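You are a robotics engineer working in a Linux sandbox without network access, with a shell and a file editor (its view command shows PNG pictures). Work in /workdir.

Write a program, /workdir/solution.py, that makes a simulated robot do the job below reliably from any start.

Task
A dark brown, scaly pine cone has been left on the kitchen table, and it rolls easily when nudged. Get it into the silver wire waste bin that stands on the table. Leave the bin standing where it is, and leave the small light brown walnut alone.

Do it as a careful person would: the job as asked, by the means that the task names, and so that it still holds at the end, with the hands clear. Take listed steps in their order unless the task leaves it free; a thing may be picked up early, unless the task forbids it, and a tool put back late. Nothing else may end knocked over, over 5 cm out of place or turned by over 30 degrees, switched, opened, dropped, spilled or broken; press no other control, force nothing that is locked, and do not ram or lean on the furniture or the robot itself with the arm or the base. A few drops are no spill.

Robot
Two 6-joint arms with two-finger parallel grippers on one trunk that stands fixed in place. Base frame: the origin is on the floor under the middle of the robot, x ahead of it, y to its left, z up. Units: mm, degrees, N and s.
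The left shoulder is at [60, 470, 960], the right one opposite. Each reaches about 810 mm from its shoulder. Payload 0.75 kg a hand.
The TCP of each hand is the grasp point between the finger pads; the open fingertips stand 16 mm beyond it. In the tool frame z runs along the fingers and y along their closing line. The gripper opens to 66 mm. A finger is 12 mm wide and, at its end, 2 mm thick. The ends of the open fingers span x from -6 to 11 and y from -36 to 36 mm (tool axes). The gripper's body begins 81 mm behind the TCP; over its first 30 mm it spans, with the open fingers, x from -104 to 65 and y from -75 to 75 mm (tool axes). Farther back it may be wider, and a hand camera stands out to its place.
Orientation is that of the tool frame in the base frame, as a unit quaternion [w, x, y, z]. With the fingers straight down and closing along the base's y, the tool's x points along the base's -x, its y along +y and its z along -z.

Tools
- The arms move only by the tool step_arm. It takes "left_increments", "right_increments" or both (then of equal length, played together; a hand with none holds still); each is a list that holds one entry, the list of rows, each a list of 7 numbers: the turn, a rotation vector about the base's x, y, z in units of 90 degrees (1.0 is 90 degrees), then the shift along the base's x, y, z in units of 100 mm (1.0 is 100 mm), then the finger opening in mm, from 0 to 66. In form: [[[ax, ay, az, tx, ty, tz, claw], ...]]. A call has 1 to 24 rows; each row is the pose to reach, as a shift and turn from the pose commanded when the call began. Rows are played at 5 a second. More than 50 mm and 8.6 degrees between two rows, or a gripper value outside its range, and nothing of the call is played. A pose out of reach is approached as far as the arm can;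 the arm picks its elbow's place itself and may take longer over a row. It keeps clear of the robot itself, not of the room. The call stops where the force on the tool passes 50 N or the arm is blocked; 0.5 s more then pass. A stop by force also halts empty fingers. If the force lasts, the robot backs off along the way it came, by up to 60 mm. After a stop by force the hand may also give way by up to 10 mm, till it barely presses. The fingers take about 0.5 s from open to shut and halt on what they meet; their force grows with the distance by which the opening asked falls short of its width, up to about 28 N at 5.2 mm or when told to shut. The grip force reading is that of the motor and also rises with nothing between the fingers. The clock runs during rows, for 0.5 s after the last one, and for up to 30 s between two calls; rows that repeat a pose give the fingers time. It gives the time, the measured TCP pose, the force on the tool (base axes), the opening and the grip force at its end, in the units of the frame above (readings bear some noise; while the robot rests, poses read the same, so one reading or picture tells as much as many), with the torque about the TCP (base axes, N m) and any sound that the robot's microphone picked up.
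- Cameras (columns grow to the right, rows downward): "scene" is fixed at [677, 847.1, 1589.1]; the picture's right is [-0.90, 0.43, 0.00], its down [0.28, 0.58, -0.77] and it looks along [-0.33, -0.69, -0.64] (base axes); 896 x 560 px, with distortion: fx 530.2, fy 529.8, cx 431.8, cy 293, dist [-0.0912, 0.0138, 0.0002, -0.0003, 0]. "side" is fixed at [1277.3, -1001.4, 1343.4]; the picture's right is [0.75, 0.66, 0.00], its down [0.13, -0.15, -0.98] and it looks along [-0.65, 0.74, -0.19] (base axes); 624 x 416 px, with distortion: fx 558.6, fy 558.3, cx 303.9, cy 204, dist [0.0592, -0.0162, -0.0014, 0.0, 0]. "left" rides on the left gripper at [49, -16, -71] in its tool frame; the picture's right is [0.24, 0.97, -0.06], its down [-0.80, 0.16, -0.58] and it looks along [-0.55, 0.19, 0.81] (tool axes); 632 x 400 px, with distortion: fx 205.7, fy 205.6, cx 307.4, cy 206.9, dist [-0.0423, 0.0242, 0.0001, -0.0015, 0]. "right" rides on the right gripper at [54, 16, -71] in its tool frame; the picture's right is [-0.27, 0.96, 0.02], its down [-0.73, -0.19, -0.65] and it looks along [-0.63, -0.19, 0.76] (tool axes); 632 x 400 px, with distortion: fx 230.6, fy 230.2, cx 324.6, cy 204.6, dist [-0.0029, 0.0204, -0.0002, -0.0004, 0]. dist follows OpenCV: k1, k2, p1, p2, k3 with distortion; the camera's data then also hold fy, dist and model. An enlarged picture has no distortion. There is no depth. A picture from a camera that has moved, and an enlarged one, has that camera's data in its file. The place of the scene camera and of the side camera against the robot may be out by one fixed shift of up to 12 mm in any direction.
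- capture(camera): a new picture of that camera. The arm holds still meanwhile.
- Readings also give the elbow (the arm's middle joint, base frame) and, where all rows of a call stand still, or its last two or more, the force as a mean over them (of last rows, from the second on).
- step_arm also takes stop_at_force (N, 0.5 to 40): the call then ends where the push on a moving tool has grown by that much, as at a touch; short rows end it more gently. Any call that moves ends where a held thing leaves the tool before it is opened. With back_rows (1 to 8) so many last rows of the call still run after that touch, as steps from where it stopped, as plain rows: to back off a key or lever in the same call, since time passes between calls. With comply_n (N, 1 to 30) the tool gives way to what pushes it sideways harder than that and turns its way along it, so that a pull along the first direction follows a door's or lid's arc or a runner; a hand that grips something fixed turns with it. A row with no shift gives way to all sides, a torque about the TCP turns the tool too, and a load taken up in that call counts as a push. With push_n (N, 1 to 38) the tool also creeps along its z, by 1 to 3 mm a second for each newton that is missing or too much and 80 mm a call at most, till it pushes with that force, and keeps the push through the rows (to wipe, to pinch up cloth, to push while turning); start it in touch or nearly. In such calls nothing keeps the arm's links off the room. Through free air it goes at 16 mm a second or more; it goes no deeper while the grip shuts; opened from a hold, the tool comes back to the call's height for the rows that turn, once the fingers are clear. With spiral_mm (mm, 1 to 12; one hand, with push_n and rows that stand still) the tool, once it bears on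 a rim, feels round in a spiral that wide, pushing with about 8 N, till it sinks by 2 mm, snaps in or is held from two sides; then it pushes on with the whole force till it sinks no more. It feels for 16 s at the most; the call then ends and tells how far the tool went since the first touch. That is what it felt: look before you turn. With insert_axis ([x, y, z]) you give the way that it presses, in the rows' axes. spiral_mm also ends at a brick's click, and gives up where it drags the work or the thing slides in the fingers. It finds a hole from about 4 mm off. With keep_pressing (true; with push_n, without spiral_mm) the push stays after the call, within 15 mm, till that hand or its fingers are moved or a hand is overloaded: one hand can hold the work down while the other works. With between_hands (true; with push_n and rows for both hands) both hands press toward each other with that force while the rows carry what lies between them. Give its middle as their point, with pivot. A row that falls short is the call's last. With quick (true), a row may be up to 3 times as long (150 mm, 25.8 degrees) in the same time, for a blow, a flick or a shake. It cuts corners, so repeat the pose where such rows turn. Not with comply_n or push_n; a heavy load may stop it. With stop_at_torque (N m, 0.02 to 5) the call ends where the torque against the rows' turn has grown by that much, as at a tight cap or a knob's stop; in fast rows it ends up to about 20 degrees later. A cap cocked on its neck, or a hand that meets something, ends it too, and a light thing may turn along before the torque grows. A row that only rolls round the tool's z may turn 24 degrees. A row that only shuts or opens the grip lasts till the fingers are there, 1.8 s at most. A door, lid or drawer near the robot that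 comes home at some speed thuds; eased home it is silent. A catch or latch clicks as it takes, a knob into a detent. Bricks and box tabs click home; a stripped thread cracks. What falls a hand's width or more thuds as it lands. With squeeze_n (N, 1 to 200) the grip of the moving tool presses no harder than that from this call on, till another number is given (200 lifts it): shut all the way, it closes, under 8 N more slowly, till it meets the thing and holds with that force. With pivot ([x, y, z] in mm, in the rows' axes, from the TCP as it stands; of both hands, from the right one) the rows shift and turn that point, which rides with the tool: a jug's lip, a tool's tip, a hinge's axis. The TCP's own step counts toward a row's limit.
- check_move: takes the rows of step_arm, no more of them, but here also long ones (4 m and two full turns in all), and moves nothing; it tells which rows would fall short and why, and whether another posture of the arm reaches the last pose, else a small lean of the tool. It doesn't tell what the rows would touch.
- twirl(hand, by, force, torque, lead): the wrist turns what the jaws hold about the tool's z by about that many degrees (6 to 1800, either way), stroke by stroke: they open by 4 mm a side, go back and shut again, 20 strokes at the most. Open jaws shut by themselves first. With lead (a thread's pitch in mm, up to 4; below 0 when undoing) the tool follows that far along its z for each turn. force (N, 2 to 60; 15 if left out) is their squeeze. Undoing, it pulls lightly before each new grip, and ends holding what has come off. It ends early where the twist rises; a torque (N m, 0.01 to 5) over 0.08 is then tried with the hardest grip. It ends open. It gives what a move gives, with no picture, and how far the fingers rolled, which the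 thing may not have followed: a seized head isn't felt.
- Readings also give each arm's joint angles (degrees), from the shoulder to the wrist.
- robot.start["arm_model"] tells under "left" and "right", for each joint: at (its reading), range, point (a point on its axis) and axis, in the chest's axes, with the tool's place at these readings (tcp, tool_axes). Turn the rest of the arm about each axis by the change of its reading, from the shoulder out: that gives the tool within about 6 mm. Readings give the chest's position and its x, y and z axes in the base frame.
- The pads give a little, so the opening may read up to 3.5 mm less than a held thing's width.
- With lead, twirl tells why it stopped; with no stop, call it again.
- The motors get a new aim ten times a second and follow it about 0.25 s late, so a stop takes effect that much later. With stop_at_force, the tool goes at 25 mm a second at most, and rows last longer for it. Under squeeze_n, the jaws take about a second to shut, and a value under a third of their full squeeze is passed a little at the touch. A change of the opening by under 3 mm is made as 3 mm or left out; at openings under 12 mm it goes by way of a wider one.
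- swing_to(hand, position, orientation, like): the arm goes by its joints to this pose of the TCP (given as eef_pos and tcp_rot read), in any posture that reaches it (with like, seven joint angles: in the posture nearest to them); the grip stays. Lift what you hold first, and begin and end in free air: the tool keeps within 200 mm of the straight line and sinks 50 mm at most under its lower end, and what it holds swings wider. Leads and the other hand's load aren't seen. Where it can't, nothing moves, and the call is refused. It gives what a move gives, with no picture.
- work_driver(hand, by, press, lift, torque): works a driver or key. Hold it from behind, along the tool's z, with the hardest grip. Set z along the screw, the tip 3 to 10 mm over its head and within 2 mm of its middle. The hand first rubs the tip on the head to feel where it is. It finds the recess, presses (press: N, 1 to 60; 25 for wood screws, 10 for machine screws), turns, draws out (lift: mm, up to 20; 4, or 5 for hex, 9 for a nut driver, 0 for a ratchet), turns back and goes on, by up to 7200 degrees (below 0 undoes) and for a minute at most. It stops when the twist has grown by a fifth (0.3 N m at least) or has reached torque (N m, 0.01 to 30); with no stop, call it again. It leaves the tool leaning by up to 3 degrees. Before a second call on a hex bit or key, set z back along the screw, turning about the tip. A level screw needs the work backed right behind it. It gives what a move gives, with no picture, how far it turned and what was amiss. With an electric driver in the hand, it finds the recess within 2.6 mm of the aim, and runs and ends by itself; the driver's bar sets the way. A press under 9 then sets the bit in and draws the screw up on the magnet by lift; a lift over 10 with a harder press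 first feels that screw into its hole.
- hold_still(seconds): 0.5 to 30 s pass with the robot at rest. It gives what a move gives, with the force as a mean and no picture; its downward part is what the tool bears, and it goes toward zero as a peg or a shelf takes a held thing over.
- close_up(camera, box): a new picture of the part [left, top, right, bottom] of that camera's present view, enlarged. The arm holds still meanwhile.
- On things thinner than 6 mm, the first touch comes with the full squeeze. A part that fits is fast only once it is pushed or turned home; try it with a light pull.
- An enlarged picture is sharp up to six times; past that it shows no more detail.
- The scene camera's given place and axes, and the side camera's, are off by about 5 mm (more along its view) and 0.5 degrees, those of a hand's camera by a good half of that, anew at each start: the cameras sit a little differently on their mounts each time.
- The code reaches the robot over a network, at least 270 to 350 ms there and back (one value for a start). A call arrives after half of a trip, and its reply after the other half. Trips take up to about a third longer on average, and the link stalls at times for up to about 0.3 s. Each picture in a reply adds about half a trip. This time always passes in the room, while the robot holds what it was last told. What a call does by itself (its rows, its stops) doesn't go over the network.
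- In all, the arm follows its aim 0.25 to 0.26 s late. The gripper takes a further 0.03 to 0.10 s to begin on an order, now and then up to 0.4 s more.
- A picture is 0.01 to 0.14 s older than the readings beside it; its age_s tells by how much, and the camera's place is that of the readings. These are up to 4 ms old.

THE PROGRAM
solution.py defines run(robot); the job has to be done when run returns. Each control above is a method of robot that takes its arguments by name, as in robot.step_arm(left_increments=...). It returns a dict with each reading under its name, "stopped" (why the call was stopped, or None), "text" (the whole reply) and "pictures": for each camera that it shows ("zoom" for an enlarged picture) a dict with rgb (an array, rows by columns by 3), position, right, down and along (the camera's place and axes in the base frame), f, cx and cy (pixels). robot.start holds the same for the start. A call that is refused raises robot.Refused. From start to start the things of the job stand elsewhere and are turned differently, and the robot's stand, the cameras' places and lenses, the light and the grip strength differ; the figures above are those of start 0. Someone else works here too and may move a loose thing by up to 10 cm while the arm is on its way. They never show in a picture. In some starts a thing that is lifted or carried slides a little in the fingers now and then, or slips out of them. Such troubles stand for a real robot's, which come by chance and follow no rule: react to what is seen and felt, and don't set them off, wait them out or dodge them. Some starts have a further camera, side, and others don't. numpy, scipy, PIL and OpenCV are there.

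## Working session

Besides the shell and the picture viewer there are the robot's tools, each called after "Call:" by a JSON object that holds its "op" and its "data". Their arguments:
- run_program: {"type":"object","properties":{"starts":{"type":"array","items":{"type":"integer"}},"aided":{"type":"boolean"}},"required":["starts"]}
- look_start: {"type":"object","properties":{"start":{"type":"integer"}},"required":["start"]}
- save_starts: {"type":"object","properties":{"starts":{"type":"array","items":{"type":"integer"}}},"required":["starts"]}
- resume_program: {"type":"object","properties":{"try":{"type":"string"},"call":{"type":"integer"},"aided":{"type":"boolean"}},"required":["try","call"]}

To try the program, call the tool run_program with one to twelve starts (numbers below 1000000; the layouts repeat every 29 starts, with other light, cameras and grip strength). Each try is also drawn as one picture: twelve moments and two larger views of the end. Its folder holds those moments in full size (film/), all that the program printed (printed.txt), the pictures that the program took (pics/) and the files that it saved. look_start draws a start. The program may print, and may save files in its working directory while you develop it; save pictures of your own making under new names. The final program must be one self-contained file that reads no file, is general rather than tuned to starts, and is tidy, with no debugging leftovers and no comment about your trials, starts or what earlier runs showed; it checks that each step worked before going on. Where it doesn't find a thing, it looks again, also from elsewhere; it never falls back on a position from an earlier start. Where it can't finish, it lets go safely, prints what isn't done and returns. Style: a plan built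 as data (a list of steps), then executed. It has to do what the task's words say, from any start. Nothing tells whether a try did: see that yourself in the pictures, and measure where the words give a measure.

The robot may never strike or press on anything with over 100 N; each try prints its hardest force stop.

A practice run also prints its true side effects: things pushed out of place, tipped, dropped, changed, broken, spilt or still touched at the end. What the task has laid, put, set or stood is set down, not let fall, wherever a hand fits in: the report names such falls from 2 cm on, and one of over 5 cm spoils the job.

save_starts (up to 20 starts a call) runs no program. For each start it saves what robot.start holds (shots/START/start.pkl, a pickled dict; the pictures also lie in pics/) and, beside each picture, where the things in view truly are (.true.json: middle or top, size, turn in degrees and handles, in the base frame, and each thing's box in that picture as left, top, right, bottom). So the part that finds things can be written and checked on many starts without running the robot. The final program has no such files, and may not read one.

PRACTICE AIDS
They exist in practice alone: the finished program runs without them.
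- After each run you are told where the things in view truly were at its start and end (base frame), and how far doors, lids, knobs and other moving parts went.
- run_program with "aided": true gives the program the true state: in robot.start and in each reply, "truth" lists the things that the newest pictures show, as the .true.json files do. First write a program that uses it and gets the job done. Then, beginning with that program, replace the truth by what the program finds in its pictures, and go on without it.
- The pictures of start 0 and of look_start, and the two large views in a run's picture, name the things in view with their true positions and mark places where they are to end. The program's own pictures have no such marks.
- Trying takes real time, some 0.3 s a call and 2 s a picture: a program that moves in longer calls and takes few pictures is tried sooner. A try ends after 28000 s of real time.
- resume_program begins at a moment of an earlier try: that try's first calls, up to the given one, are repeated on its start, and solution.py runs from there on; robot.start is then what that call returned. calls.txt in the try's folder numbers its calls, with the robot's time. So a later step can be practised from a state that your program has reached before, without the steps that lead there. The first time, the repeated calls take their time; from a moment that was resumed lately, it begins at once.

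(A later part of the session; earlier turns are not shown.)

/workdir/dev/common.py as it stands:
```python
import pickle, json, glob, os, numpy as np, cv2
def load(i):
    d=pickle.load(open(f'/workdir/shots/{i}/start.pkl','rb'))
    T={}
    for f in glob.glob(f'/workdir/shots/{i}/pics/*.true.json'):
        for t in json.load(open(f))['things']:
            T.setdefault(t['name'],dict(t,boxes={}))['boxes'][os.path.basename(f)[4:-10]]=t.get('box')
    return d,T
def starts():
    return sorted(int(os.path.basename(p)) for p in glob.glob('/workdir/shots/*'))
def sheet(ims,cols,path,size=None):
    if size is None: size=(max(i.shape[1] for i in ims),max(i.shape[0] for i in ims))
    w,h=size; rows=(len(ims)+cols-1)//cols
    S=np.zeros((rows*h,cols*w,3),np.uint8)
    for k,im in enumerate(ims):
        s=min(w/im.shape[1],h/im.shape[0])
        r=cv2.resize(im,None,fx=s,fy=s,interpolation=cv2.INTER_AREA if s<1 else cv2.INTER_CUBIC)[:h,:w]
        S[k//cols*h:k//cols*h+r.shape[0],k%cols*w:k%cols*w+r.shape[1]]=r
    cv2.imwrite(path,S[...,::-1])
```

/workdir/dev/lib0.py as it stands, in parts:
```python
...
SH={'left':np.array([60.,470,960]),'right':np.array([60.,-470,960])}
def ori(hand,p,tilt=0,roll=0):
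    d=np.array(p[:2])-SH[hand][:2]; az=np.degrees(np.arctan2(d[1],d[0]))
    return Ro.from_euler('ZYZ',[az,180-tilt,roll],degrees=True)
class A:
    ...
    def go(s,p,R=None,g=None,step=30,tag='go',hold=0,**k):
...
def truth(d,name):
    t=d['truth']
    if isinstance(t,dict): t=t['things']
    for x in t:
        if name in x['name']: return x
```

View /workdir/runs/003_start18/film.png

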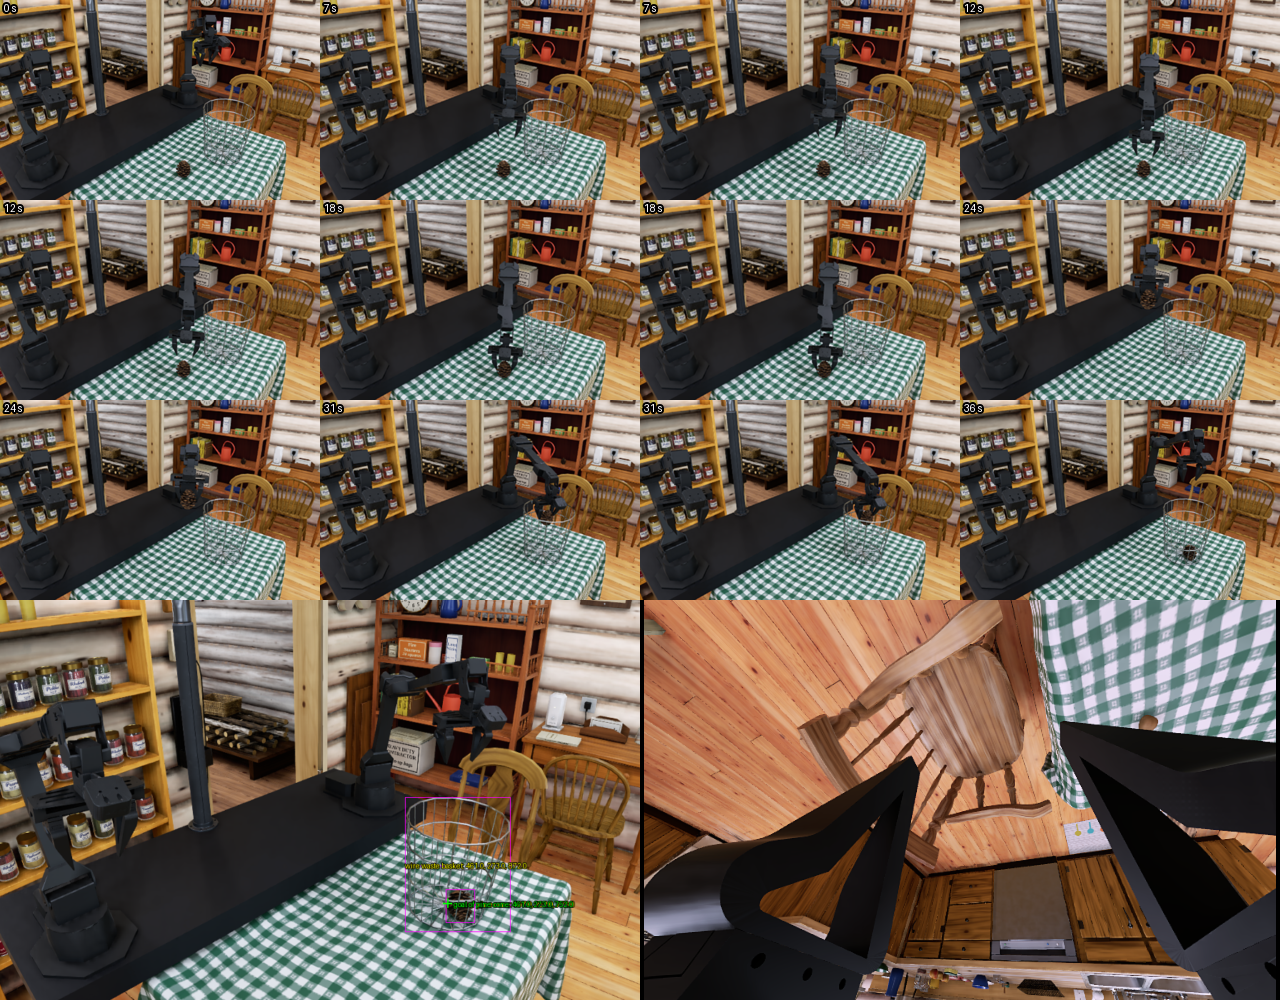

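```bash
cd /workdir/dev; cat > pics.py <<'E'
import sys
from common import *
run=glob.glob(f'/workdir/runs/{sys.argv[1]}*')[0]
pat=sys.argv[2] if len(sys.argv)>2 else ''
cols=int(sys.argv[3]) if len(sys.argv)>3 else 3
w=int(sys.argv[4]) if len(sys.argv)>4 else 560
import re
fs=[f for f in sorted(glob.glob(run+'/pics/*.png')+glob.glob(run+'/dbg*.png')) if re.search(pat,os.path.basename(f)) and not os.path.basename(f).startswith('000')]
ims=[]
for f in fs:
    im=cv2.imread(f)[...,::-1].copy(); cv2.putText(im,os.path.basename(f)[:-4],(5,22),0,0.7,(255,0,255),2); ims.append(im)
sheet(ims,cols,'/workdir/dev/v.png',(w,int(w*0.64)))
print(len(fs))
E
python3 pics.py 003 '' 3 600
```

```text
13
```

View /workdir/dev/v.png

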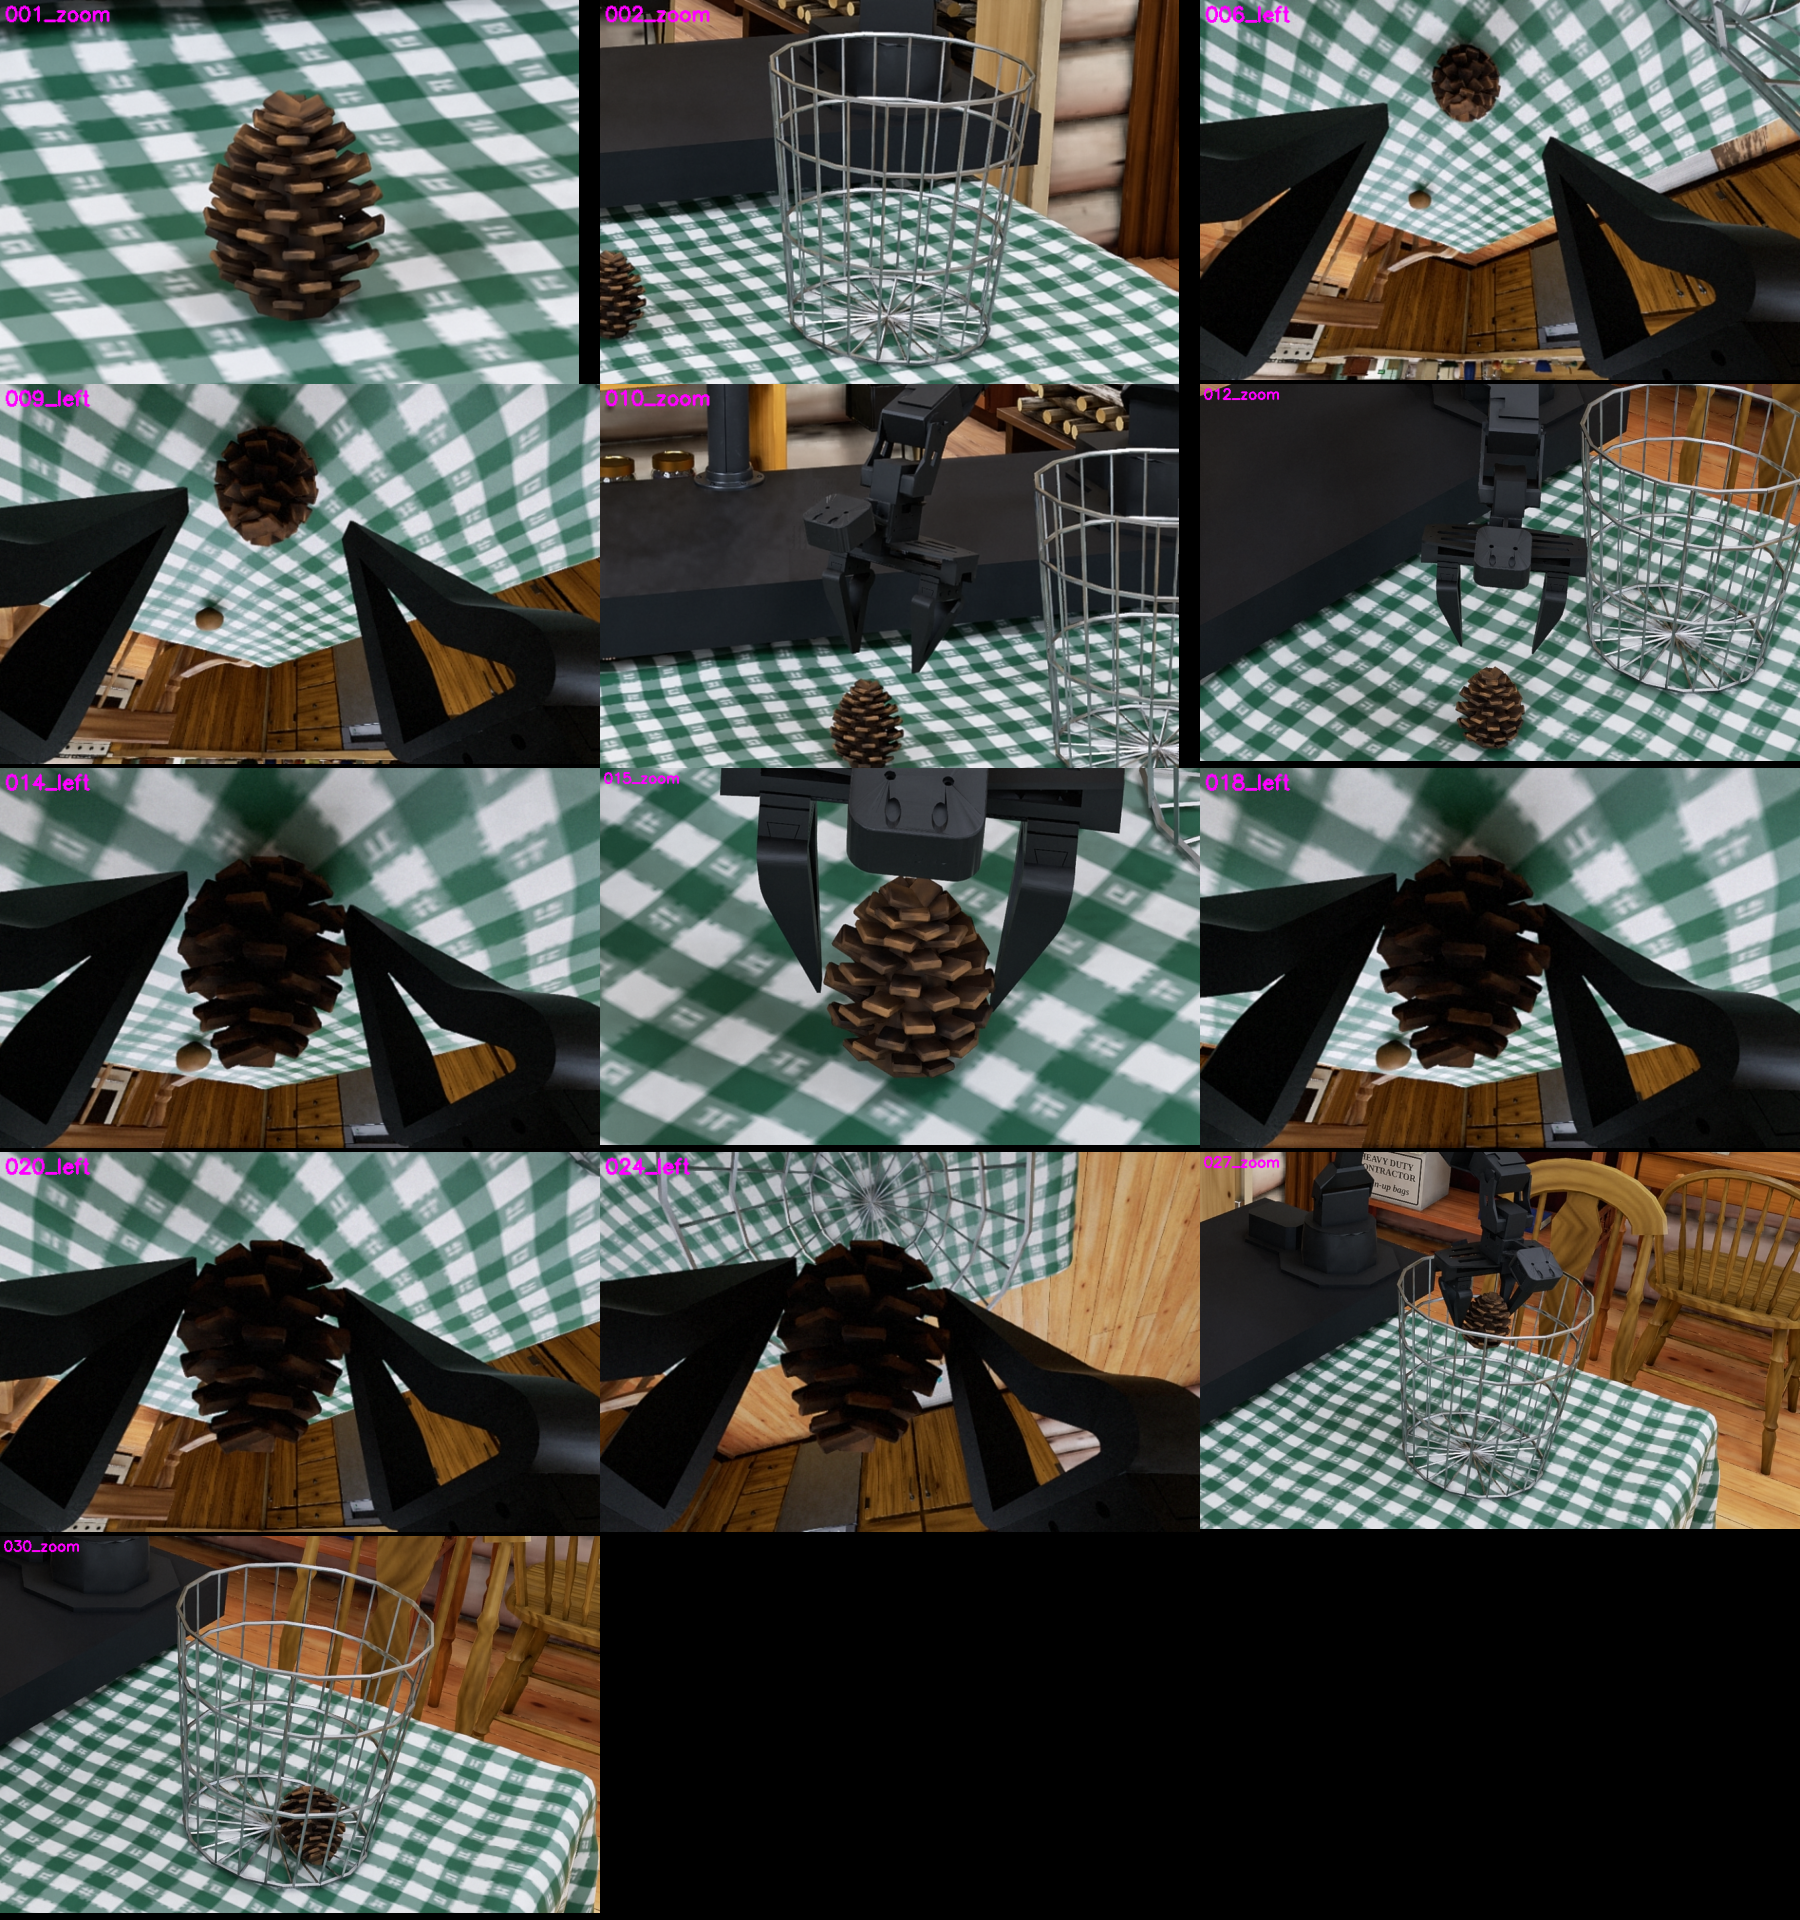

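```bash
cd /workdir; cat >> dev/lib0.py <<'E'
def zoom(robot,cam,P,half):
    c=robot.start['pictures'][cam]; d=np.array(P)-c['position']; z=d@c['along']
    u=c['cx']+c['f']*(d@c['right'])/z; v=c['cy']+c['f']*(d@c['down'])/z; r=half*c['f']/z
    H,W=c['rgb'].shape[:2]
    return robot.close_up(camera=cam,box=[int(max(0,u-r*1.5)),int(max(0,v-r)),int(min(W,u+r*1.5)),int(min(H,v+r))])
def ik(hand,p,R):
    z=R.apply([0,0,1]); w=np.array(p)-199.7*z-SH[hand]
    az=np.arctan2(w[1],w[0]); r=np.hypot(w[0],w[1]); d=np.linalg.norm(w); a,b=305.85,300
    e=np.arccos(np.clip((d*d-a*a-b*b)/(2*a*b),-1,1)); s=np.arctan2(r,w[2])-np.arctan2(b*np.sin(e),a+b*np.cos(e))
    t=np.arctan2(z[0]*np.cos(az)+z[1]*np.sin(az),z[2])%(2*np.pi)
    return np.degrees([az*(-1 if hand=='left' else 1),s,e,t-s-e])+[0,-11.23,11.23,0]
def show(s,tag):
    l=s.last;h=s.h
    f=lambda v:'['+' '.join('%.2f'%x for x in v)+']'
    print(tag,'t',l['time'],'p',s.p,'err',s.p-s.cp,'qerr',f(ik(h,s.p,s.R)-ik(h,s.cp,s.cR)),'q',l[h+'_joint angles'],'F',l[h+'_force'],'w',l[h+'_grip_width'],l[h+'_finger_force'],l['stopped'] or '')
A.show=show
def cone(o):
    c=truth(o,'cone'); print('   CONE',c and (c['centre'],c['yaw'],c['tilt']))
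E
cat dev/lib0.py > solution.py; cat >> solution.py <<'E'
def run(robot):
    c=truth(robot.start,'cone');b=truth(robot.start,'basket')
    C=np.array(c['centre']);B=np.array(b['centre']);z0=c['foot_top_z'][0]
    h='left' if np.linalg.norm(C-SH['left'])<620 else 'right'
    a=A(robot,h)
    rad=(C-SH[h])*[1,1,0];r=np.linalg.norm(rad);rad/=r;tan=np.cross([0,0,1],rad)
    tilt=20 if r>560 else 0
    R=ori(h,C,tilt); z=R.apply([0,0,1])
    G=np.array([C[0],C[1],z0+36])
    zoom(robot,'scene',B,180)
    a.go([*(SH[h]+rad*min(r,450))[:2],1130],R)
    for d in (200,130,75):
        a.go(G-z*d,R,hold=2,step=15)
        cone(robot.capture(camera=h))
    for k in [2,2,2,2,2,-2,-2,-2,-2,-2,-2,-2,-2,2,2,2,2,2]:
        a.go(a.cp+tan*k,tag='lat%d'%k)
        robot.capture(camera=h)
    for i in range(3): a.go(a.cp+(G-z*75-a.p),tag='fix')
    robot.capture(camera=h)
    for i in range(5):
        a.go(a.cp+z*15,step=5,tag='down')
        cone(robot.capture(camera=h))
    a.go(a.cp,g=0,hold=3,squeeze_n=15,tag='shut')
    cone(robot.capture(camera=h))
    if tilt==0:
        for roll in (10,20,30,40,50,60,70,80,90):
            a.go(a.cp,g=66,tag='open')
            a.go(a.cp,ori(h,C,tilt,roll),tag='roll')
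            a.go(a.cp,g=0,hold=3,tag='shut')
        cone(robot.capture(camera=h))
    a.go(a.cp,g=0,hold=3,squeeze_n=200,tag='hard')
    a.go(a.cp-z*100,step=15,hold=2)
    a.go([*(SH[h]+rad*min(r,450))[:2],1130],R)
    cone(robot.capture(camera=h))
    rb=(B-SH[h])*[1,1,0];r=np.linalg.norm(rb);rb/=r
    Rb=ori(h,B,20 if r<520 else 50)
    a.go([*(B-rb*20)[:2],1130],Rb)
    cone(robot.capture(camera=h))
    a.go([*(B-rb*10)[:2],z0+290],step=15,hold=2)
    cone(robot.capture(camera=h))
    zoom(robot,'scene',B+[0,0,150],230);zoom(robot,'side',B+[0,0,200],230)
    a.go(a.cp,g=66,hold=5);print(a.last.get('heard'))
    a.go(a.cp+[0,0,80])
    cone(zoom(robot,'scene',B,180))
E
```

```text
(no output)
```

Call:
{"op": "run_program", "data": {"starts": [5,10], "aided": true}}

```text
start 5: the program ran to its end; ended at 85 s after 73 calls; force stops 0; side effects: none; picture: runs/004_start5/film.png
truly, at the start (base frame, mm): pine cone middle [414.0, -30.0, 787.0], turned 113.0 degrees; wire waste basket middle [497.0, 222.0, 890.0], turned 87.0 degrees
truly, at the end (base frame, mm): pine cone middle [409.0, -104.0, 774.0], turned -159.0 degrees; wire waste basket middle [497.0, 222.0, 890.0], turned 87.0 degrees
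.58 1.75 -0.59] q [51.1, 33.4, 0.0, 86.2, 0.1, 41.1, -0.4] F [-10.7, -12.2, 2.7] w 66.0 0.0 
   CONE ([414.0, -30.0, 787.0], 113.0, 0)
down t 52.1 p [402.8 -45.3 826.8] err [-6.8 -5.5 -4.4] qerr [0.20 -0.75 2.22 -0.90] q [51.1, 35.4, 0.0, 85.6, 0.1, 39.7, -0.4] F [-10.8, -12.0, 3.6] w 66.0 0.1 
   CONE ([414.0, -30.0, 787.0], 113.0, 0)
down t 54.3 p [406.2 -41.5 811.8] err [-6.6 -5.7 -5.3] qerr [0.16 -0.64 2.26 -1.04] q [51.1, 37.9, 0.0, 84.4, 0.1, 38.4, -0.4] F [-11.1, -13.1, 4.0] w 66.0 0.1 
   CONE ([414.0, -30.0, 787.0], 113.0, 0)
down t 56.5 p [410.1 -36.5 797.7] err [-5.9 -4.7 -5.3] qerr [0.18 -0.41 1.85 -0.84] q [51.1, 40.4, 0.0, 82.8, 0.1, 37.5, -0.4] F [-11.4, -12.3, 4.3] w 66.0 0.0 
   CONE ([414.0, -30.0, 786.0], 113.0, 0)
down t 58.5 p [412.9 -33.  783.8] err [-6.3 -5.1 -5.1] qerr [0.18 -0.52 2.05 -0.94] q [51.0, 42.6, 0.0, 81.5, 0.2, 36.6, -0.5] F [-10.9, -12.4, 4.0] w 66.0 0.0 
   CONE ([411.0, -59.0, 788.0], 151.0, 44)
shut t 63.7 p [413.8 -31.4 783.6] err [-5.4 -3.5 -5.3] qerr [0.17 -0.23 1.53 -0.77] q [51.0, 42.9, 0.0, 81.0, 0.3, 36.6, -0.5] F [-9.2, -10.7, 3.1] w 0.0 17.5 
   CONE ([410.0, -100.0, 774.0], -164.0, 107)
hard t 66.2 p [413.9 -31.4 783.6] err [-5.3 -3.5 -5.3] qerr [0.16 -0.22 1.51 -0.76] q [51.0, 42.9, 0.0, 81.0, 0.3, 36.6, -0.5] F [-8.3, -9.8, 2.5] w 0.0 17.1 
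go t 68.9 p [393.9 -56.  863.2] err [ -3.9  -1.5 -19.7] qerr [0.19 1.83 0.59 -0.75] q [51.1, 30.2, 0.0, 86.9, 0.2, 44.7, -0.4] F [10.5, 13.5, -4.6] w 0.0 17.1 
go t 71.7 p [ 343.  -117.  1110.9] err [  0.9   2.4 -19.1] qerr [0.07 1.27 1.60 -0.77] q [51.3, 6.9, 0.0, 73.4, 0.0, 81.8, 0.1] F [-0.4, -0.6, -9.0] w 0.0 17.7 
   CONE ([409.0, -104.0, 774.0], -159.0, 108)
go t 74.5 p [ 416.7   43.2 1121.7] err [ -69.6 -161.9   -8.3] qerr [-2.48 -10.49 5.63 19.81] q [55.3, 43.5, 0.0, 16.8, -0.2, 84.7, 1.0] F [-8.7, -13.2, -6.4] w 0.0 17.2 
   CONE ([409.0, -104.0, 774.0], -159.0, 108)
go t 77.8 p [ 422.3   53.7 1010.3] err [ -69.4 -159.8  -28.7] qerr [-2.34 -24.37 39.46 1.65] q [55.4, 36.9, 0.0, 50.5, -0.2, 59.4, 1.1] F [16.3, 24.1, 5.5] w 0.0 16.9 
   CONE ([409.0, -104.0, 774.0], -159.0, 108)
go t 82.1 p [ 422.3   53.  1008.4] err [ -69.4 -160.5  -30.6] qerr [-2.31 -24.47 39.96 1.35] q [55.4, 36.8, 0.0, 51.1, -0.4, 59.1, 1.1] F [18.4, 24.7, 6.9] w 66.0 0.0 
None
go t 83.8 p [ 420.3   50.1 1108.7] err [ -71.4 -163.4  -10.3] qerr [-2.33 -10.85 6.96 18.81] q [55.4, 44.4, 0.0, 17.8, -0.4, 82.7, 1.1] F [-10.7, -15.7, -7.5] w 66.0 0.0 
   CONE ([409.0, -104.0, 774.0], -159.0, 108)

start 10: the program ran to its end; ended at 131 s after 101 calls; force stops 0; side effects: none; picture: runs/004_start10/film.png
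truly, at the start (base frame, mm): pine cone middle [334.0, -507.0, 789.0], turned 9.0 degrees; wire waste basket middle [591.0, -186.0, 890.0], turned -49.0 degrees
truly, at the end (base frame, mm): pine cone middle [330.0, -462.0, 789.0], turned -7.0 degrees; wire waste basket middle [591.0, -186.0, 890.0], turned -49.0 degrees
0.0 
shut t 94.7 p [ 337.4 -507.9  788.7] err [-3.1 -0.9  2.2] qerr [-0.02 -0.93 0.84 -0.25] q [-7.6, 11.6, 0.0, 136.1, -0.4, 31.9, 70.0] F [-1.4, 1.0, 3.9] w 0.0 15.2 
open t 97.0 p [ 337.2 -507.8  788.7] err [-3.3 -0.8  2.2] qerr [0.02 -0.88 0.77 -0.06] q [-7.5, 11.6, 0.0, 136.1, -0.6, 32.0, 70.4] F [-1.8, -1.0, -1.2] w 66.0 0.1 
roll t 98.4 p [ 335.8 -507.6  788.7] err [-4.7 -0.6  2.2] qerr [0.07 -0.91 0.81 0.28] q [-7.5, 11.6, 0.0, 136.1, -0.6, 32.4, 80.6] F [-7.7, 1.5, 3.5] w 66.0 0.0 
shut t 101.8 p [ 335.8 -508.4  788.7] err [-4.7 -1.4  2.2] qerr [0.07 -0.94 0.87 0.13] q [-7.4, 11.6, 0.0, 136.1, -1.2, 32.4, 81.1] F [-3.7, 0.4, 3.4] w 0.0 16.5 
open t 103.7 p [ 336.  -508.7  788.7] err [-4.5 -1.7  2.2] qerr [0.02 -0.91 0.82 0.16] q [-7.4, 11.6, 0.0, 136.1, -1.3, 32.3, 81.3] F [-2.8, 0.6, 0.8] w 66.0 0.2 
roll t 105.0 p [ 336.  -507.9  788.7] err [-4.5 -0.9  2.2] qerr [0.06 -0.90 0.79 0.23] q [-7.4, 11.6, 0.0, 136.1, -0.9, 32.3, 90.2] F [-5.3, 1.8, 4.5] w 66.0 0.1 
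shut t 108.5 p [ 336.4 -507.2  788.2] err [-4.1 -0.2  1.7] qerr [0.26 -0.87 0.92 -0.17] q [-7.3, 11.6, 0.0, 136.1, -1.0, 32.2, 90.9] F [-4.9, 1.8, 5.5] w 0.0 5.9 
   CONE ([330.0, -462.0, 789.0], -7.0, 0)
hard t 110.6 p [ 336.4 -507.2  788.2] err [-4.1 -0.2  1.7] qerr [0.26 -0.87 0.92 -0.17] q [-7.3, 11.6, 0.0, 136.1, -1.0, 32.2, 90.9] F [-4.5, 1.5, 4.7] w 0.0 5.2 
go t 113.4 p [ 333.5 -507.7  878.5] err [-7.  -0.7 -8. ] qerr [0.10 0.81 0.98 -0.20] q [-7.5, -2.8, 0.0, 130.7, -0.7, 53.7, 90.3] F [0.6, 0.2, -11.3] w 0.0 5.9 
go t 116.9 p [ 332.6 -507.7 1126.1] err [-1.4 -0.7 -3.9] qerr [-0.50 -0.15 0.91 -0.38] q [-8.2, -14.4, 0.0, 92.8, 0.4, 102.1, -0.1] F [-7.6, 1.9, -9.0] w 0.0 5.4 
   CONE ([330.0, -462.0, 789.0], -7.0, 0)
go t 121.0 p [ 570.8 -200.2 1123.1] err [-2.6 -4.8 -6.9] qerr [-0.48 -0.55 1.61 -0.09] q [27.7, 13.4, 0.0, 73.6, 0.8, 44.1, -0.6] F [-15.2, -8.3, -6.1] w 0.0 5.7 
   CONE ([330.0, -462.0, 789.0], -7.0, 0)
go t 124.0 p [ 580.6 -193.7 1042.1] err [-1.6 -3.   0.1] qerr [-0.32 -0.55 0.82 -0.30] q [27.8, 16.5, 0.0, 85.0, 0.9, 28.5, -1.0] F [2.1, 1.4, 6.2] w 0.0 5.7 
   CONE ([330.0, -462.0, 789.0], -7.0, 0)
go t 128.8 p [ 580.6 -193.6 1042.1] err [-1.6 -2.9  0.1] qerr [-0.39 -0.51 0.72 -0.15] q [27.8, 16.5, 0.0, 85.0, 0.9, 28.5, -1.1] F [-0.2, -0.9, -0.5] w 65.7 0.0 
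None
go t 130.2 p [ 582.  -191.8 1100.7] err [ -0.2  -1.1 -21.3] qerr [-0.22 0.59 2.32 -1.15] q [28.0, 16.6, 0.0, 72.8, 0.4, 42.5, -0.6] F [-6.4, -3.2, -7.7] w 65.7 0.0 
   CONE ([330.0, -462.0, 789.0], -7.0, 0)
```

```bash
cd /workdir; for r in 004_start5 004_start10; do sed 's/ q \[[^]]*\]//; s/ t [0-9.]*//' runs/$r/printed.txt | head -42 | cut -c1-130 | awk 'NR>3'; done; cd dev; python3 - <<'E'
from common import *
ims=[]
for r in ('004_start5','004_start10'):
    fs=[f for f in sorted(glob.glob(f'/workdir/runs/{r}/pics/*.png')) if '/000' not in f and 'zoom' not in f]
    for k in (21,23,24,25,26,27):
        ims.append(cv2.imread(fs[k])[...,::-1][:330,130:500].copy())
sheet(ims,6,'v.png',(300,268))
E
```

```text
go p [384.  -66.2 908.7] err [-2.1 -1.6  1.5] qerr [0.08 -0.71 0.92 -0.51] F [3.1, 3.9, 7.1] w 66.0 0.1 
   CONE ([414.0, -30.0, 787.0], 113.0, 0)
go p [392.4 -55.4 850.4] err [-5.5 -5.4 -5.1] qerr [0.09 -0.55 1.95 -0.80] F [-10.4, -11.4, 1.7] w 66.0 0.0 
   CONE ([414.0, -30.0, 787.0], 113.0, 0)
lat2 p [392.9 -54.8 851. ] err [-3.5 -6.1 -4.5] qerr [-0.13 -0.53 1.81 -0.80] F [-11.0, -12.9, 2.2] w 66.0 0.0 
lat2 p [391.5 -53.8 850.7] err [-3.3 -6.3 -4.8] qerr [-0.16 -0.52 1.84 -0.84] F [-9.7, -13.6, 1.2] w 66.0 0.0 
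lat2 p [389.7 -52.  850.7] err [-3.5 -5.8 -4.8] qerr [-0.12 -0.50 1.82 -0.90] F [-6.4, -8.8, 2.4] w 66.0 0.1 
lat2 p [388.3 -50.9 850.5] err [-3.4 -5.9 -5. ] qerr [-0.15 -0.49 1.84 -0.93] F [-6.5, -9.4, 3.5] w 66.0 0.0 
lat2 p [387.1 -50.2 850.7] err [-3.  -6.5 -4.8] qerr [-0.22 -0.54 1.90 -0.93] F [-6.9, -9.6, 2.3] w 66.0 0.1 
lat-2 p [386.9 -50.  850.7] err [-4.8 -5.  -4.8] qerr [0.06 -0.53 1.88 -0.92] F [-5.1, -4.9, 3.3] w 66.0 0.1 
lat-2 p [388.  -50.  850.4] err [-5.2 -3.8 -5.1] qerr [0.17 -0.38 1.68 -0.87] F [-9.7, -12.2, 2.6] w 66.0 0.1 
lat-2 p [390.  -50.8 850.4] err [-4.8 -3.3 -5.1] qerr [0.16 -0.28 1.50 -0.79] F [-11.9, -12.2, 0.8] w 66.0 0.1 
lat-2 p [391.4 -51.7 850.3] err [-5.  -3.  -5.2] qerr [0.20 -0.24 1.45 -0.78] F [-8.5, -9.9, 2.1] w 66.0 0.0 
lat-2 p [393.2 -53.4 850.4] err [-4.7 -3.4 -5.1] qerr [0.14 -0.28 1.51 -0.79] F [-11.3, -12.3, 2.2] w 66.0 0.0 
lat-2 p [394.5 -54.5 850.2] err [-5.  -3.3 -5.3] qerr [0.20 -0.32 1.64 -0.99] F [-9.5, -10.5, 2.3] w 66.0 0.0 
lat-2 p [395.9 -55.5 849.7] err [-5.1 -3.  -5.8] qerr [0.24 -0.26 1.64 -1.07] F [-8.3, -9.2, 3.5] w 66.0 0.1 
lat-2 p [397.6 -57.  849.7] err [-5.  -3.3 -5.8] qerr [0.20 -0.28 1.68 -1.08] F [-9.6, -11.0, 1.6] w 66.0 0.0 
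lat2 p [397.6 -57.  849.7] err [-3.4 -4.5 -5.8] qerr [-0.04 -0.27 1.67 -1.08] F [-8.4, -11.5, 0.5] w 66.0 0.1 
lat2 p [396.5 -56.2 849.8] err [-3.  -5.  -5.7] qerr [-0.07 -0.27 1.62 -0.97] F [-6.3, -9.5, 3.1] w 66.0 0.1 
lat2 p [394.6 -54.5 849.8] err [-3.3 -4.5 -5.7] qerr [0.00 -0.24 1.58 -0.95] F [-7.3, -10.2, 0.6] w 66.0 0.1 
lat2 p [393.4 -53.5 849.7] err [-3.  -4.8 -5.8] qerr [-0.05 -0.23 1.57 -0.96] F [-8.5, -11.0, 0.9] w 66.0 0.0 
lat2 p [391.9 -52.4 849.8] err [-2.9 -4.9 -5.7] qerr [-0.13 -0.23 1.54 -0.87] F [-6.6, -10.6, 1.3] w 66.0 0.0 
fix p [395.2 -47.3 856.6] err [-5.6 -2.2 -4.6] qerr [0.35 -0.47 1.80 -1.26] F [-12.6, -13.1, -0.2] w 66.0 0.1 
fix p [398.3 -49.9 856.1] err [-5.2 -2.1 -3.9] qerr [0.28 -0.42 1.56 -0.96] F [-11.4, -13.1, 0.1] w 66.0 0.0 
fix p [398.4 -50.  855.1] err [-4.8 -2.2 -4.3] qerr [0.26 -0.27 1.32 -0.73] F [-10.8, -13.2, 1.3] w 66.0 0.1 
down p [400.3 -48.  841.5] err [-6.1 -4.2 -3.8] qerr [0.23 -0.58 1.75 -0.59] F [-10.7, -12.2, 2.7] w 66.0 0.0 
   CONE ([414.0, -30.0, 787.0], 113.0, 0)
down p [402.8 -45.3 826.8] err [-6.8 -5.5 -4.4] qerr [0.20 -0.75 2.22 -0.90] F [-10.8, -12.0, 3.6] w 66.0 0.1 
   CONE ([414.0, -30.0, 787.0], 113.0, 0)
down p [406.2 -41.5 811.8] err [-6.6 -5.7 -5.3] qerr [0.16 -0.64 2.26 -1.04] F [-11.1, -13.1, 4.0] w 66.0 0.1 
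   CONE ([414.0, -30.0, 787.0], 113.0, 0)
down p [410.1 -36.5 797.7] err [-5.9 -4.7 -5.3] qerr [0.18 -0.41 1.85 -0.84] F [-11.4, -12.3, 4.3] w 66.0 0.0 
   CONE ([414.0, -30.0, 786.0], 113.0, 0)
down p [412.9 -33.  783.8] err [-6.3 -5.1 -5.1] qerr [0.18 -0.52 2.05 -0.94] F [-10.9, -12.4, 4.0] w 66.0 0.0 
   CONE ([411.0, -59.0, 788.0], 151.0, 44)
shut p [413.8 -31.4 783.6] err [-5.4 -3.5 -5.3] qerr [0.17 -0.23 1.53 -0.77] F [-9.2, -10.7, 3.1] w 0.0 17.5 
   CONE ([410.0, -100.0, 774.0], -164.0, 107)
hard p [413.9 -31.4 783.6] err [-5.3 -3.5 -5.3] qerr [0.16 -0.22 1.51 -0.76] F [-8.3, -9.8, 2.5] w 0.0 17.1 
go p [393.9 -56.  863.2] err [ -3.9  -1.5 -19.7] qerr [0.19 1.83 0.59 -0.75] F [10.5, 13.5, -4.6] w 0.0 17.1 
go p [ 332.4 -507.4  921.8] err [-1.6 -0.4  3.8] qerr [-0.49 -1.01 0.23 0.24] F [0.9, 0.1, 6.9] w 66.0 0.0 
   CONE ([334.0, -507.0, 789.0], 9.0, 0)
go p [ 330.7 -507.5  867.4] err [-3.3 -0.5  4.4] qerr [-0.48 -1.49 0.69 0.25] F [1.6, -0.6, 6.8] w 66.0 0.0 
   CONE ([334.0, -507.0, 789.0], 9.0, 0)
lat2 p [ 330.7 -506.2  866.7] err [-3.6 -1.2  3.7] qerr [-0.61 -1.29 0.62 0.34] F [-1.4, -1.1, 6.6] w 66.0 0.1 
lat2 p [ 330.7 -504.2  866.4] err [-3.8 -1.2  3.4] qerr [-0.60 -1.22 0.63 0.39] F [-5.7, -0.4, 5.4] w 66.0 0.1 
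lat2 p [ 330.9 -503.2  866. ] err [-3.9 -2.1  3. ] qerr [-0.80 -1.16 0.65 0.30] F [-4.5, -1.0, 4.2] w 66.0 0.0 
lat2 p [ 331.2 -501.5  864.8] err [-3.9 -2.4  1.8] qerr [-0.93 -0.91 0.65 0.17] F [-6.4, -0.6, 4.2] w 66.0 0.1 
lat2 p [ 331.4 -499.2  864.9] err [-3.9 -2.1  1.9] qerr [-0.78 -0.95 0.67 0.18] F [-4.8, -0.3, 4.0] w 66.0 0.1 
lat-2 p [ 331.4 -499.2  864.9] err [-3.7 -0.1  1.9] qerr [-0.36 -0.94 0.66 0.18] F [-3.0, 0.9, 1.5] w 66.0 0.1 
lat-2 p [ 331.1 -501.1  865.1] err [-3.7 -0.   2.1] qerr [-0.35 -0.97 0.65 0.22] F [-0.8, 1.8, 4.6] w 66.0 0.1 
lat-2 p [ 331.  -503.2  864.9] err [-3.5 -0.2  1.9] qerr [-0.38 -0.91 0.63 0.19] F [-2.1, 1.2, 5.7] w 66.0 0.1 
lat-2 p [ 330.7 -505.1  864.8] err [-3.6 -0.1  1.8] qerr [-0.37 -0.90 0.64 0.17] F [-2.3, 1.8, 4.8] w 66.0 0.2 
lat-2 p [ 330.4 -506.8  865. ] err [-3.6  0.2  2. ] qerr [-0.32 -0.94 0.64 0.21] F [-2.4, 1.9, 1.7] w 66.0 0.2 
lat-2 p [ 329.9 -509.6  864.9] err [-3.8 -0.6  1.9] qerr [-0.50 -0.94 0.67 0.19] F [-5.3, 1.6, 2.2] w 66.0 0.1 
lat-2 p [ 329.8 -511.   865. ] err [-3.7 -0.   2. ] qerr [-0.38 -0.94 0.64 0.22] F [-7.2, 2.5, 1.4] w 66.0 0.1 
lat-2 p [ 329.4 -513.2  865. ] err [-3.8 -0.3  2. ] qerr [-0.44 -0.95 0.66 0.22] F [-3.4, 1.2, 1.8] w 66.0 0.1 
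lat2 p [ 329.4 -513.3  865. ] err [-4.1 -2.3  2. ] qerr [-0.87 -0.95 0.64 0.22] F [-5.3, -0.5, 1.5] w 66.0 0.0 
lat2 p [ 329.7 -511.1  864.9] err [-4.  -2.1  1.9] qerr [-0.82 -0.94 0.66 0.19] F [-6.4, -0.4, 2.0] w 66.0 0.1 
lat2 p [ 330. -510.  865.] err [-4. -3.  2.] qerr [-0.99 -0.93 0.62 0.22] F [-2.9, -1.2, 2.0] w 66.0 0.1 
lat2 p [ 330.3 -507.1  865. ] err [-4.  -2.1  2. ] qerr [-0.88 -0.95 0.64 0.22] F [-4.0, -0.5, 4.1] w 66.0 0.1 
lat2 p [ 330.5 -505.7  865. ] err [-4.  -2.7  2. ] qerr [-1.00 -0.95 0.65 0.22] F [-3.5, -1.1, 4.1] w 66.0 0.0 
fix p [ 330.3 -505.4  862.6] err [-7.7 -1.1  1.6] qerr [-0.74 -1.32 1.23 0.35] F [-12.0, 0.9, 3.8] w 66.0 0.1 
fix p [ 335.2 -505.9  862.9] err [-6.5  0.   1.5] qerr [-0.41 -1.26 1.20 0.09] F [-11.6, 2.7, 0.3] w 66.0 0.0 
fix p [ 335.2 -506.7  862.6] err [-5.3  0.3  1.1] qerr [-0.32 -1.02 0.99 0.05] F [-8.7, 2.7, 2.2] w 66.0 0.0 
down p [ 339.5 -508.   851.2] err [-1.  -1.   4.7] qerr [-0.49 -1.16 0.27 0.34] F [1.9, 0.9, 7.7] w 66.0 0.0 
   CONE ([334.0, -507.0, 789.0], 9.0, 0)
down p [ 339.5 -507.7  836.2] err [-1.  -0.7  4.7] qerr [-0.43 -1.20 0.34 0.31] F [2.1, -0.5, 7.4] w 66.0 0.1 
   CONE ([334.0, -507.0, 789.0], 9.0, 0)
down p [ 339.3 -507.7  821.1] err [-1.2 -0.7  4.6] qerr [-0.44 -1.23 0.44 0.24] F [1.5, 0.4, 7.4] w 66.0 0.0 
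   CONE ([334.0, -507.0, 789.0], 9.0, 0)
down p [ 338.9 -507.7  805.5] err [-1.6 -0.7  4. ] qerr [-0.45 -1.18 0.60 0.04] F [3.4, 0.1, 7.6] w 66.0 0.0 
   CONE ([334.0, -507.0, 789.0], 9.0, 0)
down p [ 339.8 -508.   791.1] err [-0.7 -1.   4.6] qerr [-0.49 -1.18 0.43 0.20] F [1.6, -1.5, 6.9] w 66.0 0.1 
   CONE ([334.0, -507.0, 789.0], 9.0, 0)
shut p [ 339.3 -508.1  790. ] err [-1.2 -1.1  3.5] qerr [-0.51 -0.98 0.48 0.07] F [1.5, 0.1, 5.7] w 63.1 13.5 
   CONE ([333.0, -507.0, 788.0], 9.0, 0)
open p [ 339.2 -507.8  790. ] err [-1.3 -0.8  3.5] qerr [-0.53 -0.95 0.42 0.22] F [-2.3, 0.4, -2.1] w 66.0 0.0 
roll p [ 339.2 -507.7  790. ] err [-1.3 -0.7  3.5] qerr [-0.49 -0.97 0.45 0.17] F [-0.8, 1.6, 5.4] w 66.0 0.1 
```

View /workdir/dev/v.png

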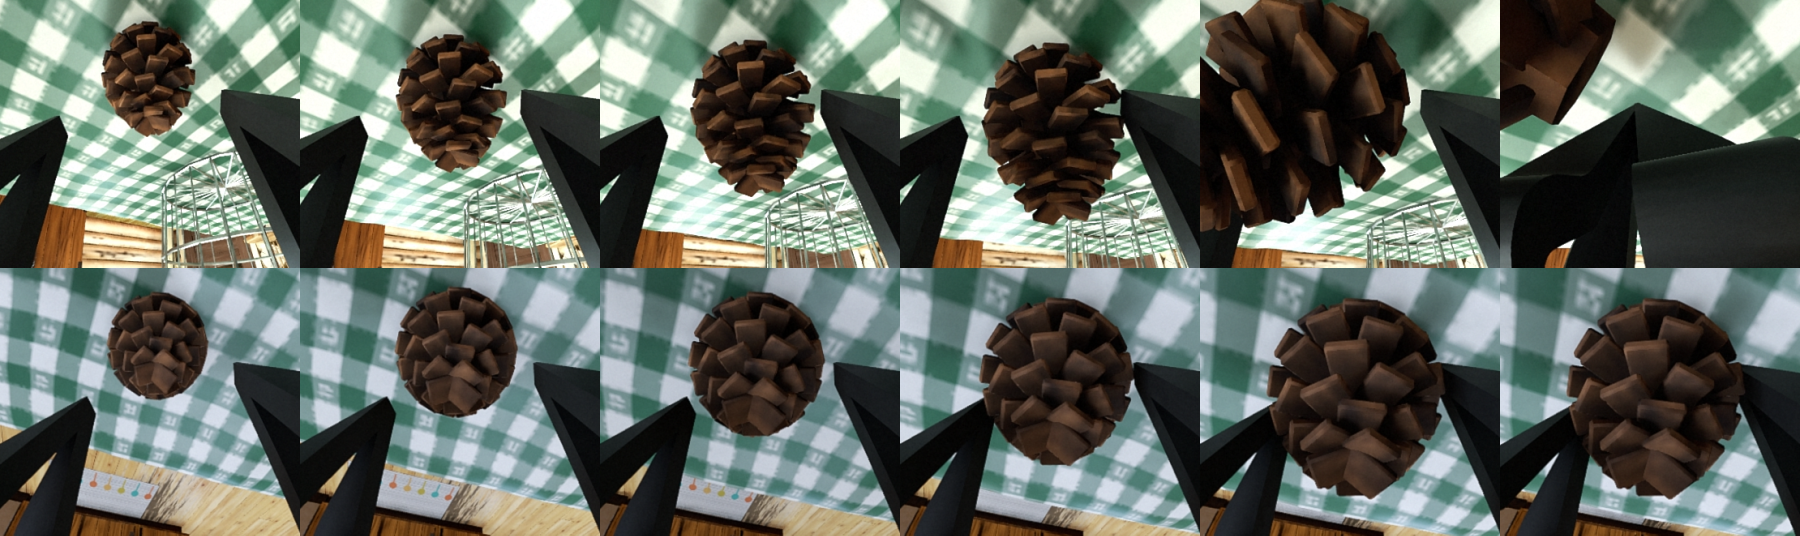

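```bash
cd /workdir; grep '^shut' runs/004_start10/printed.txt | sed 's/.* w /w /' | tr '\n' ';'; cd dev; python3 - <<'E'
from common import *
ims=[]
for i in (1,2,3,10):
    d,T=load(i)
    for h in ('left','right'):
        im=d['pictures'][h]['rgb'].astype(float)
        ims.append((255*(im/255)**0.6).astype(np.uint8))
sheet(ims,4,'v.png',(480,304))
E
```

```text
w 63.1 13.5 ;w 62.7 13.9 ;w 64.5 13.9 ;w 64.6 13.0 ;w 64.7 13.5 ;w 64.8 13.3 ;w 0.0 0.6 ;w 0.0 15.2 ;w 0.0 16.5 ;w 0.0 5.9 ;
```

View /workdir/dev/v.png

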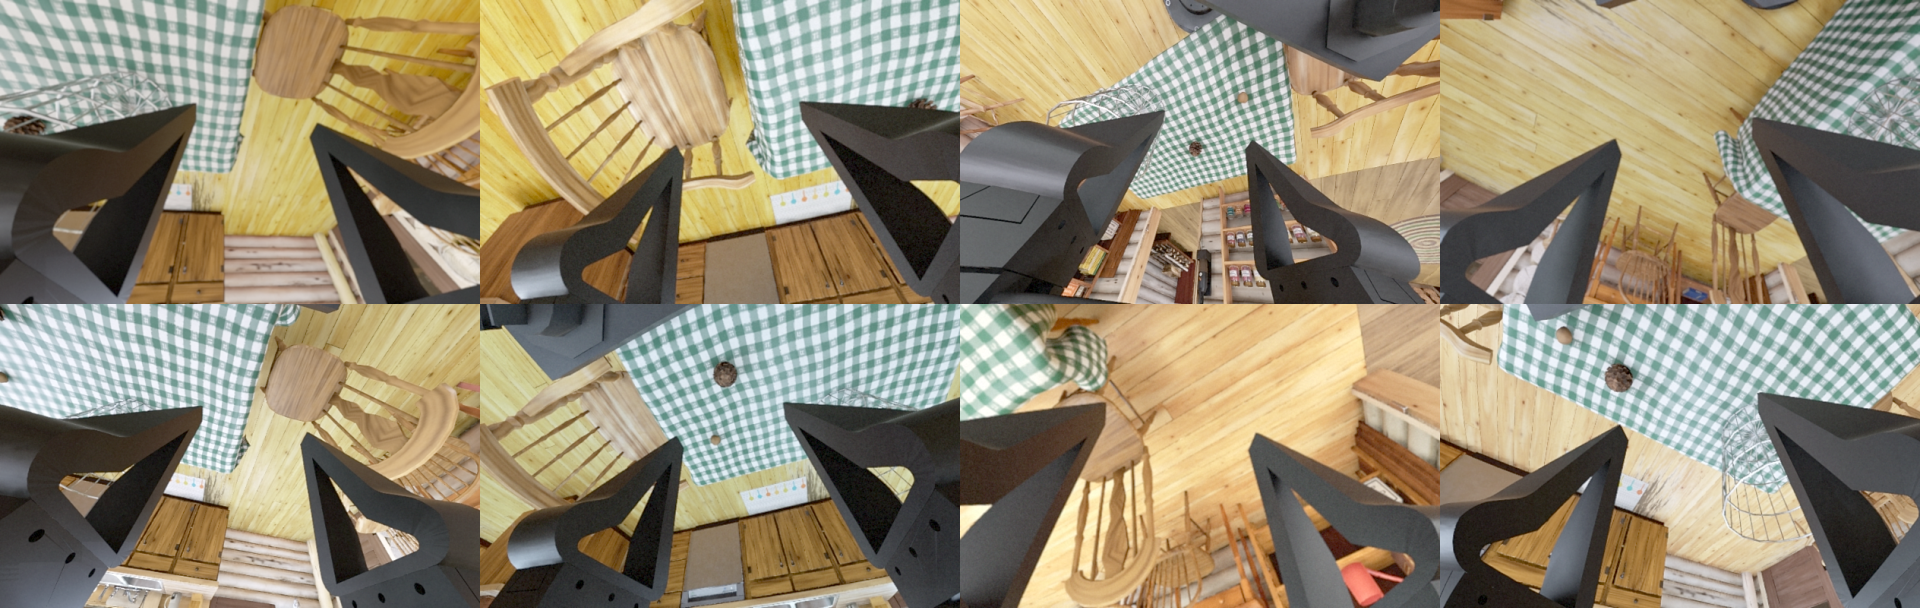

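```bash
cd /workdir/dev; cat >> common.py <<'E'
from scipy.spatial.transform import Rotation as Ro
np.set_printoptions(precision=2,suppress=True,linewidth=200)
class Cam:
    def __init__(s,p):
        s.pos=np.array(p['position'],float); s.R=Ro.from_matrix(np.array([p['right'],p['down'],p['along']])).as_matrix()
        s.K=np.array([[p['f'],0,p['cx']],[0,p.get('fy',p['f']),p['cy']],[0,0,1.]]); s.d=np.array(p.get('dist',[0]*5),float); s.rgb=p.get('rgb')
    def proj(s,P):
        q=(np.atleast_2d(P)-s.pos)@s.R.T
        return cv2.projectPoints(q,np.zeros(3),np.zeros(3),s.K,s.d)[0][:,0]
    def ray(s,uv):
        n=cv2.undistortPoints(np.array(uv,float).reshape(-1,1,2),s.K,s.d)[:,0]
        return np.c_[n,np.ones(len(n))]@s.R
def loadpic(f):
    p=json.load(open(f[:-4]+'.json')); p['rgb']=cv2.imread(f)[...,::-1].copy(); return p
E
python3 - <<'E'
from common import *
acc={}
xs,zs=np.meshgrid(np.arange(-30,30,0.2),np.arange(-40,30,0.2))
for i in starts():
    d,T=load(i)
    for h in ('left','right'):
        c=Cam(d['pictures'][h]);M=Ro.from_quat(d[h+'_tcp_rot'],scalar_first=True).as_matrix()
        c.pos=M.T@(c.pos-d[h+'_eef_pos']);c.R=c.R@M
        g=(c.rgb.max(2)<60).astype(np.float32)
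        for s in (-1,1):
            uv=c.proj(np.c_[xs.ravel(),np.full(xs.size,s*33.5),zs.ravel()]).reshape(*xs.shape,2).astype(np.float32)
            acc.setdefault((h,s),[]).append(cv2.remap(g,uv,None,1))
            if i==10: acc[(h,s,1)]=[cv2.remap((c.rgb.mean(2)/255).astype(np.float32)**0.4,uv,None,1)]
ims=[]
for k,v in sorted(acc.items(),key=lambda kv:len(kv[0])):
    m=np.mean(v,0); im=np.dstack([m*255]*3).astype(np.uint8)
    if len(k)==2: im[abs(m-.5)<.03]=(255,0,0)
    im[::50]=im[::50]//2+(0,100,0); im[:,::50]=im[:,::50]//2+(0,100,0); ims.append(im)
sheet(ims,4,'v.png')
E
```

```text
(no output)
```

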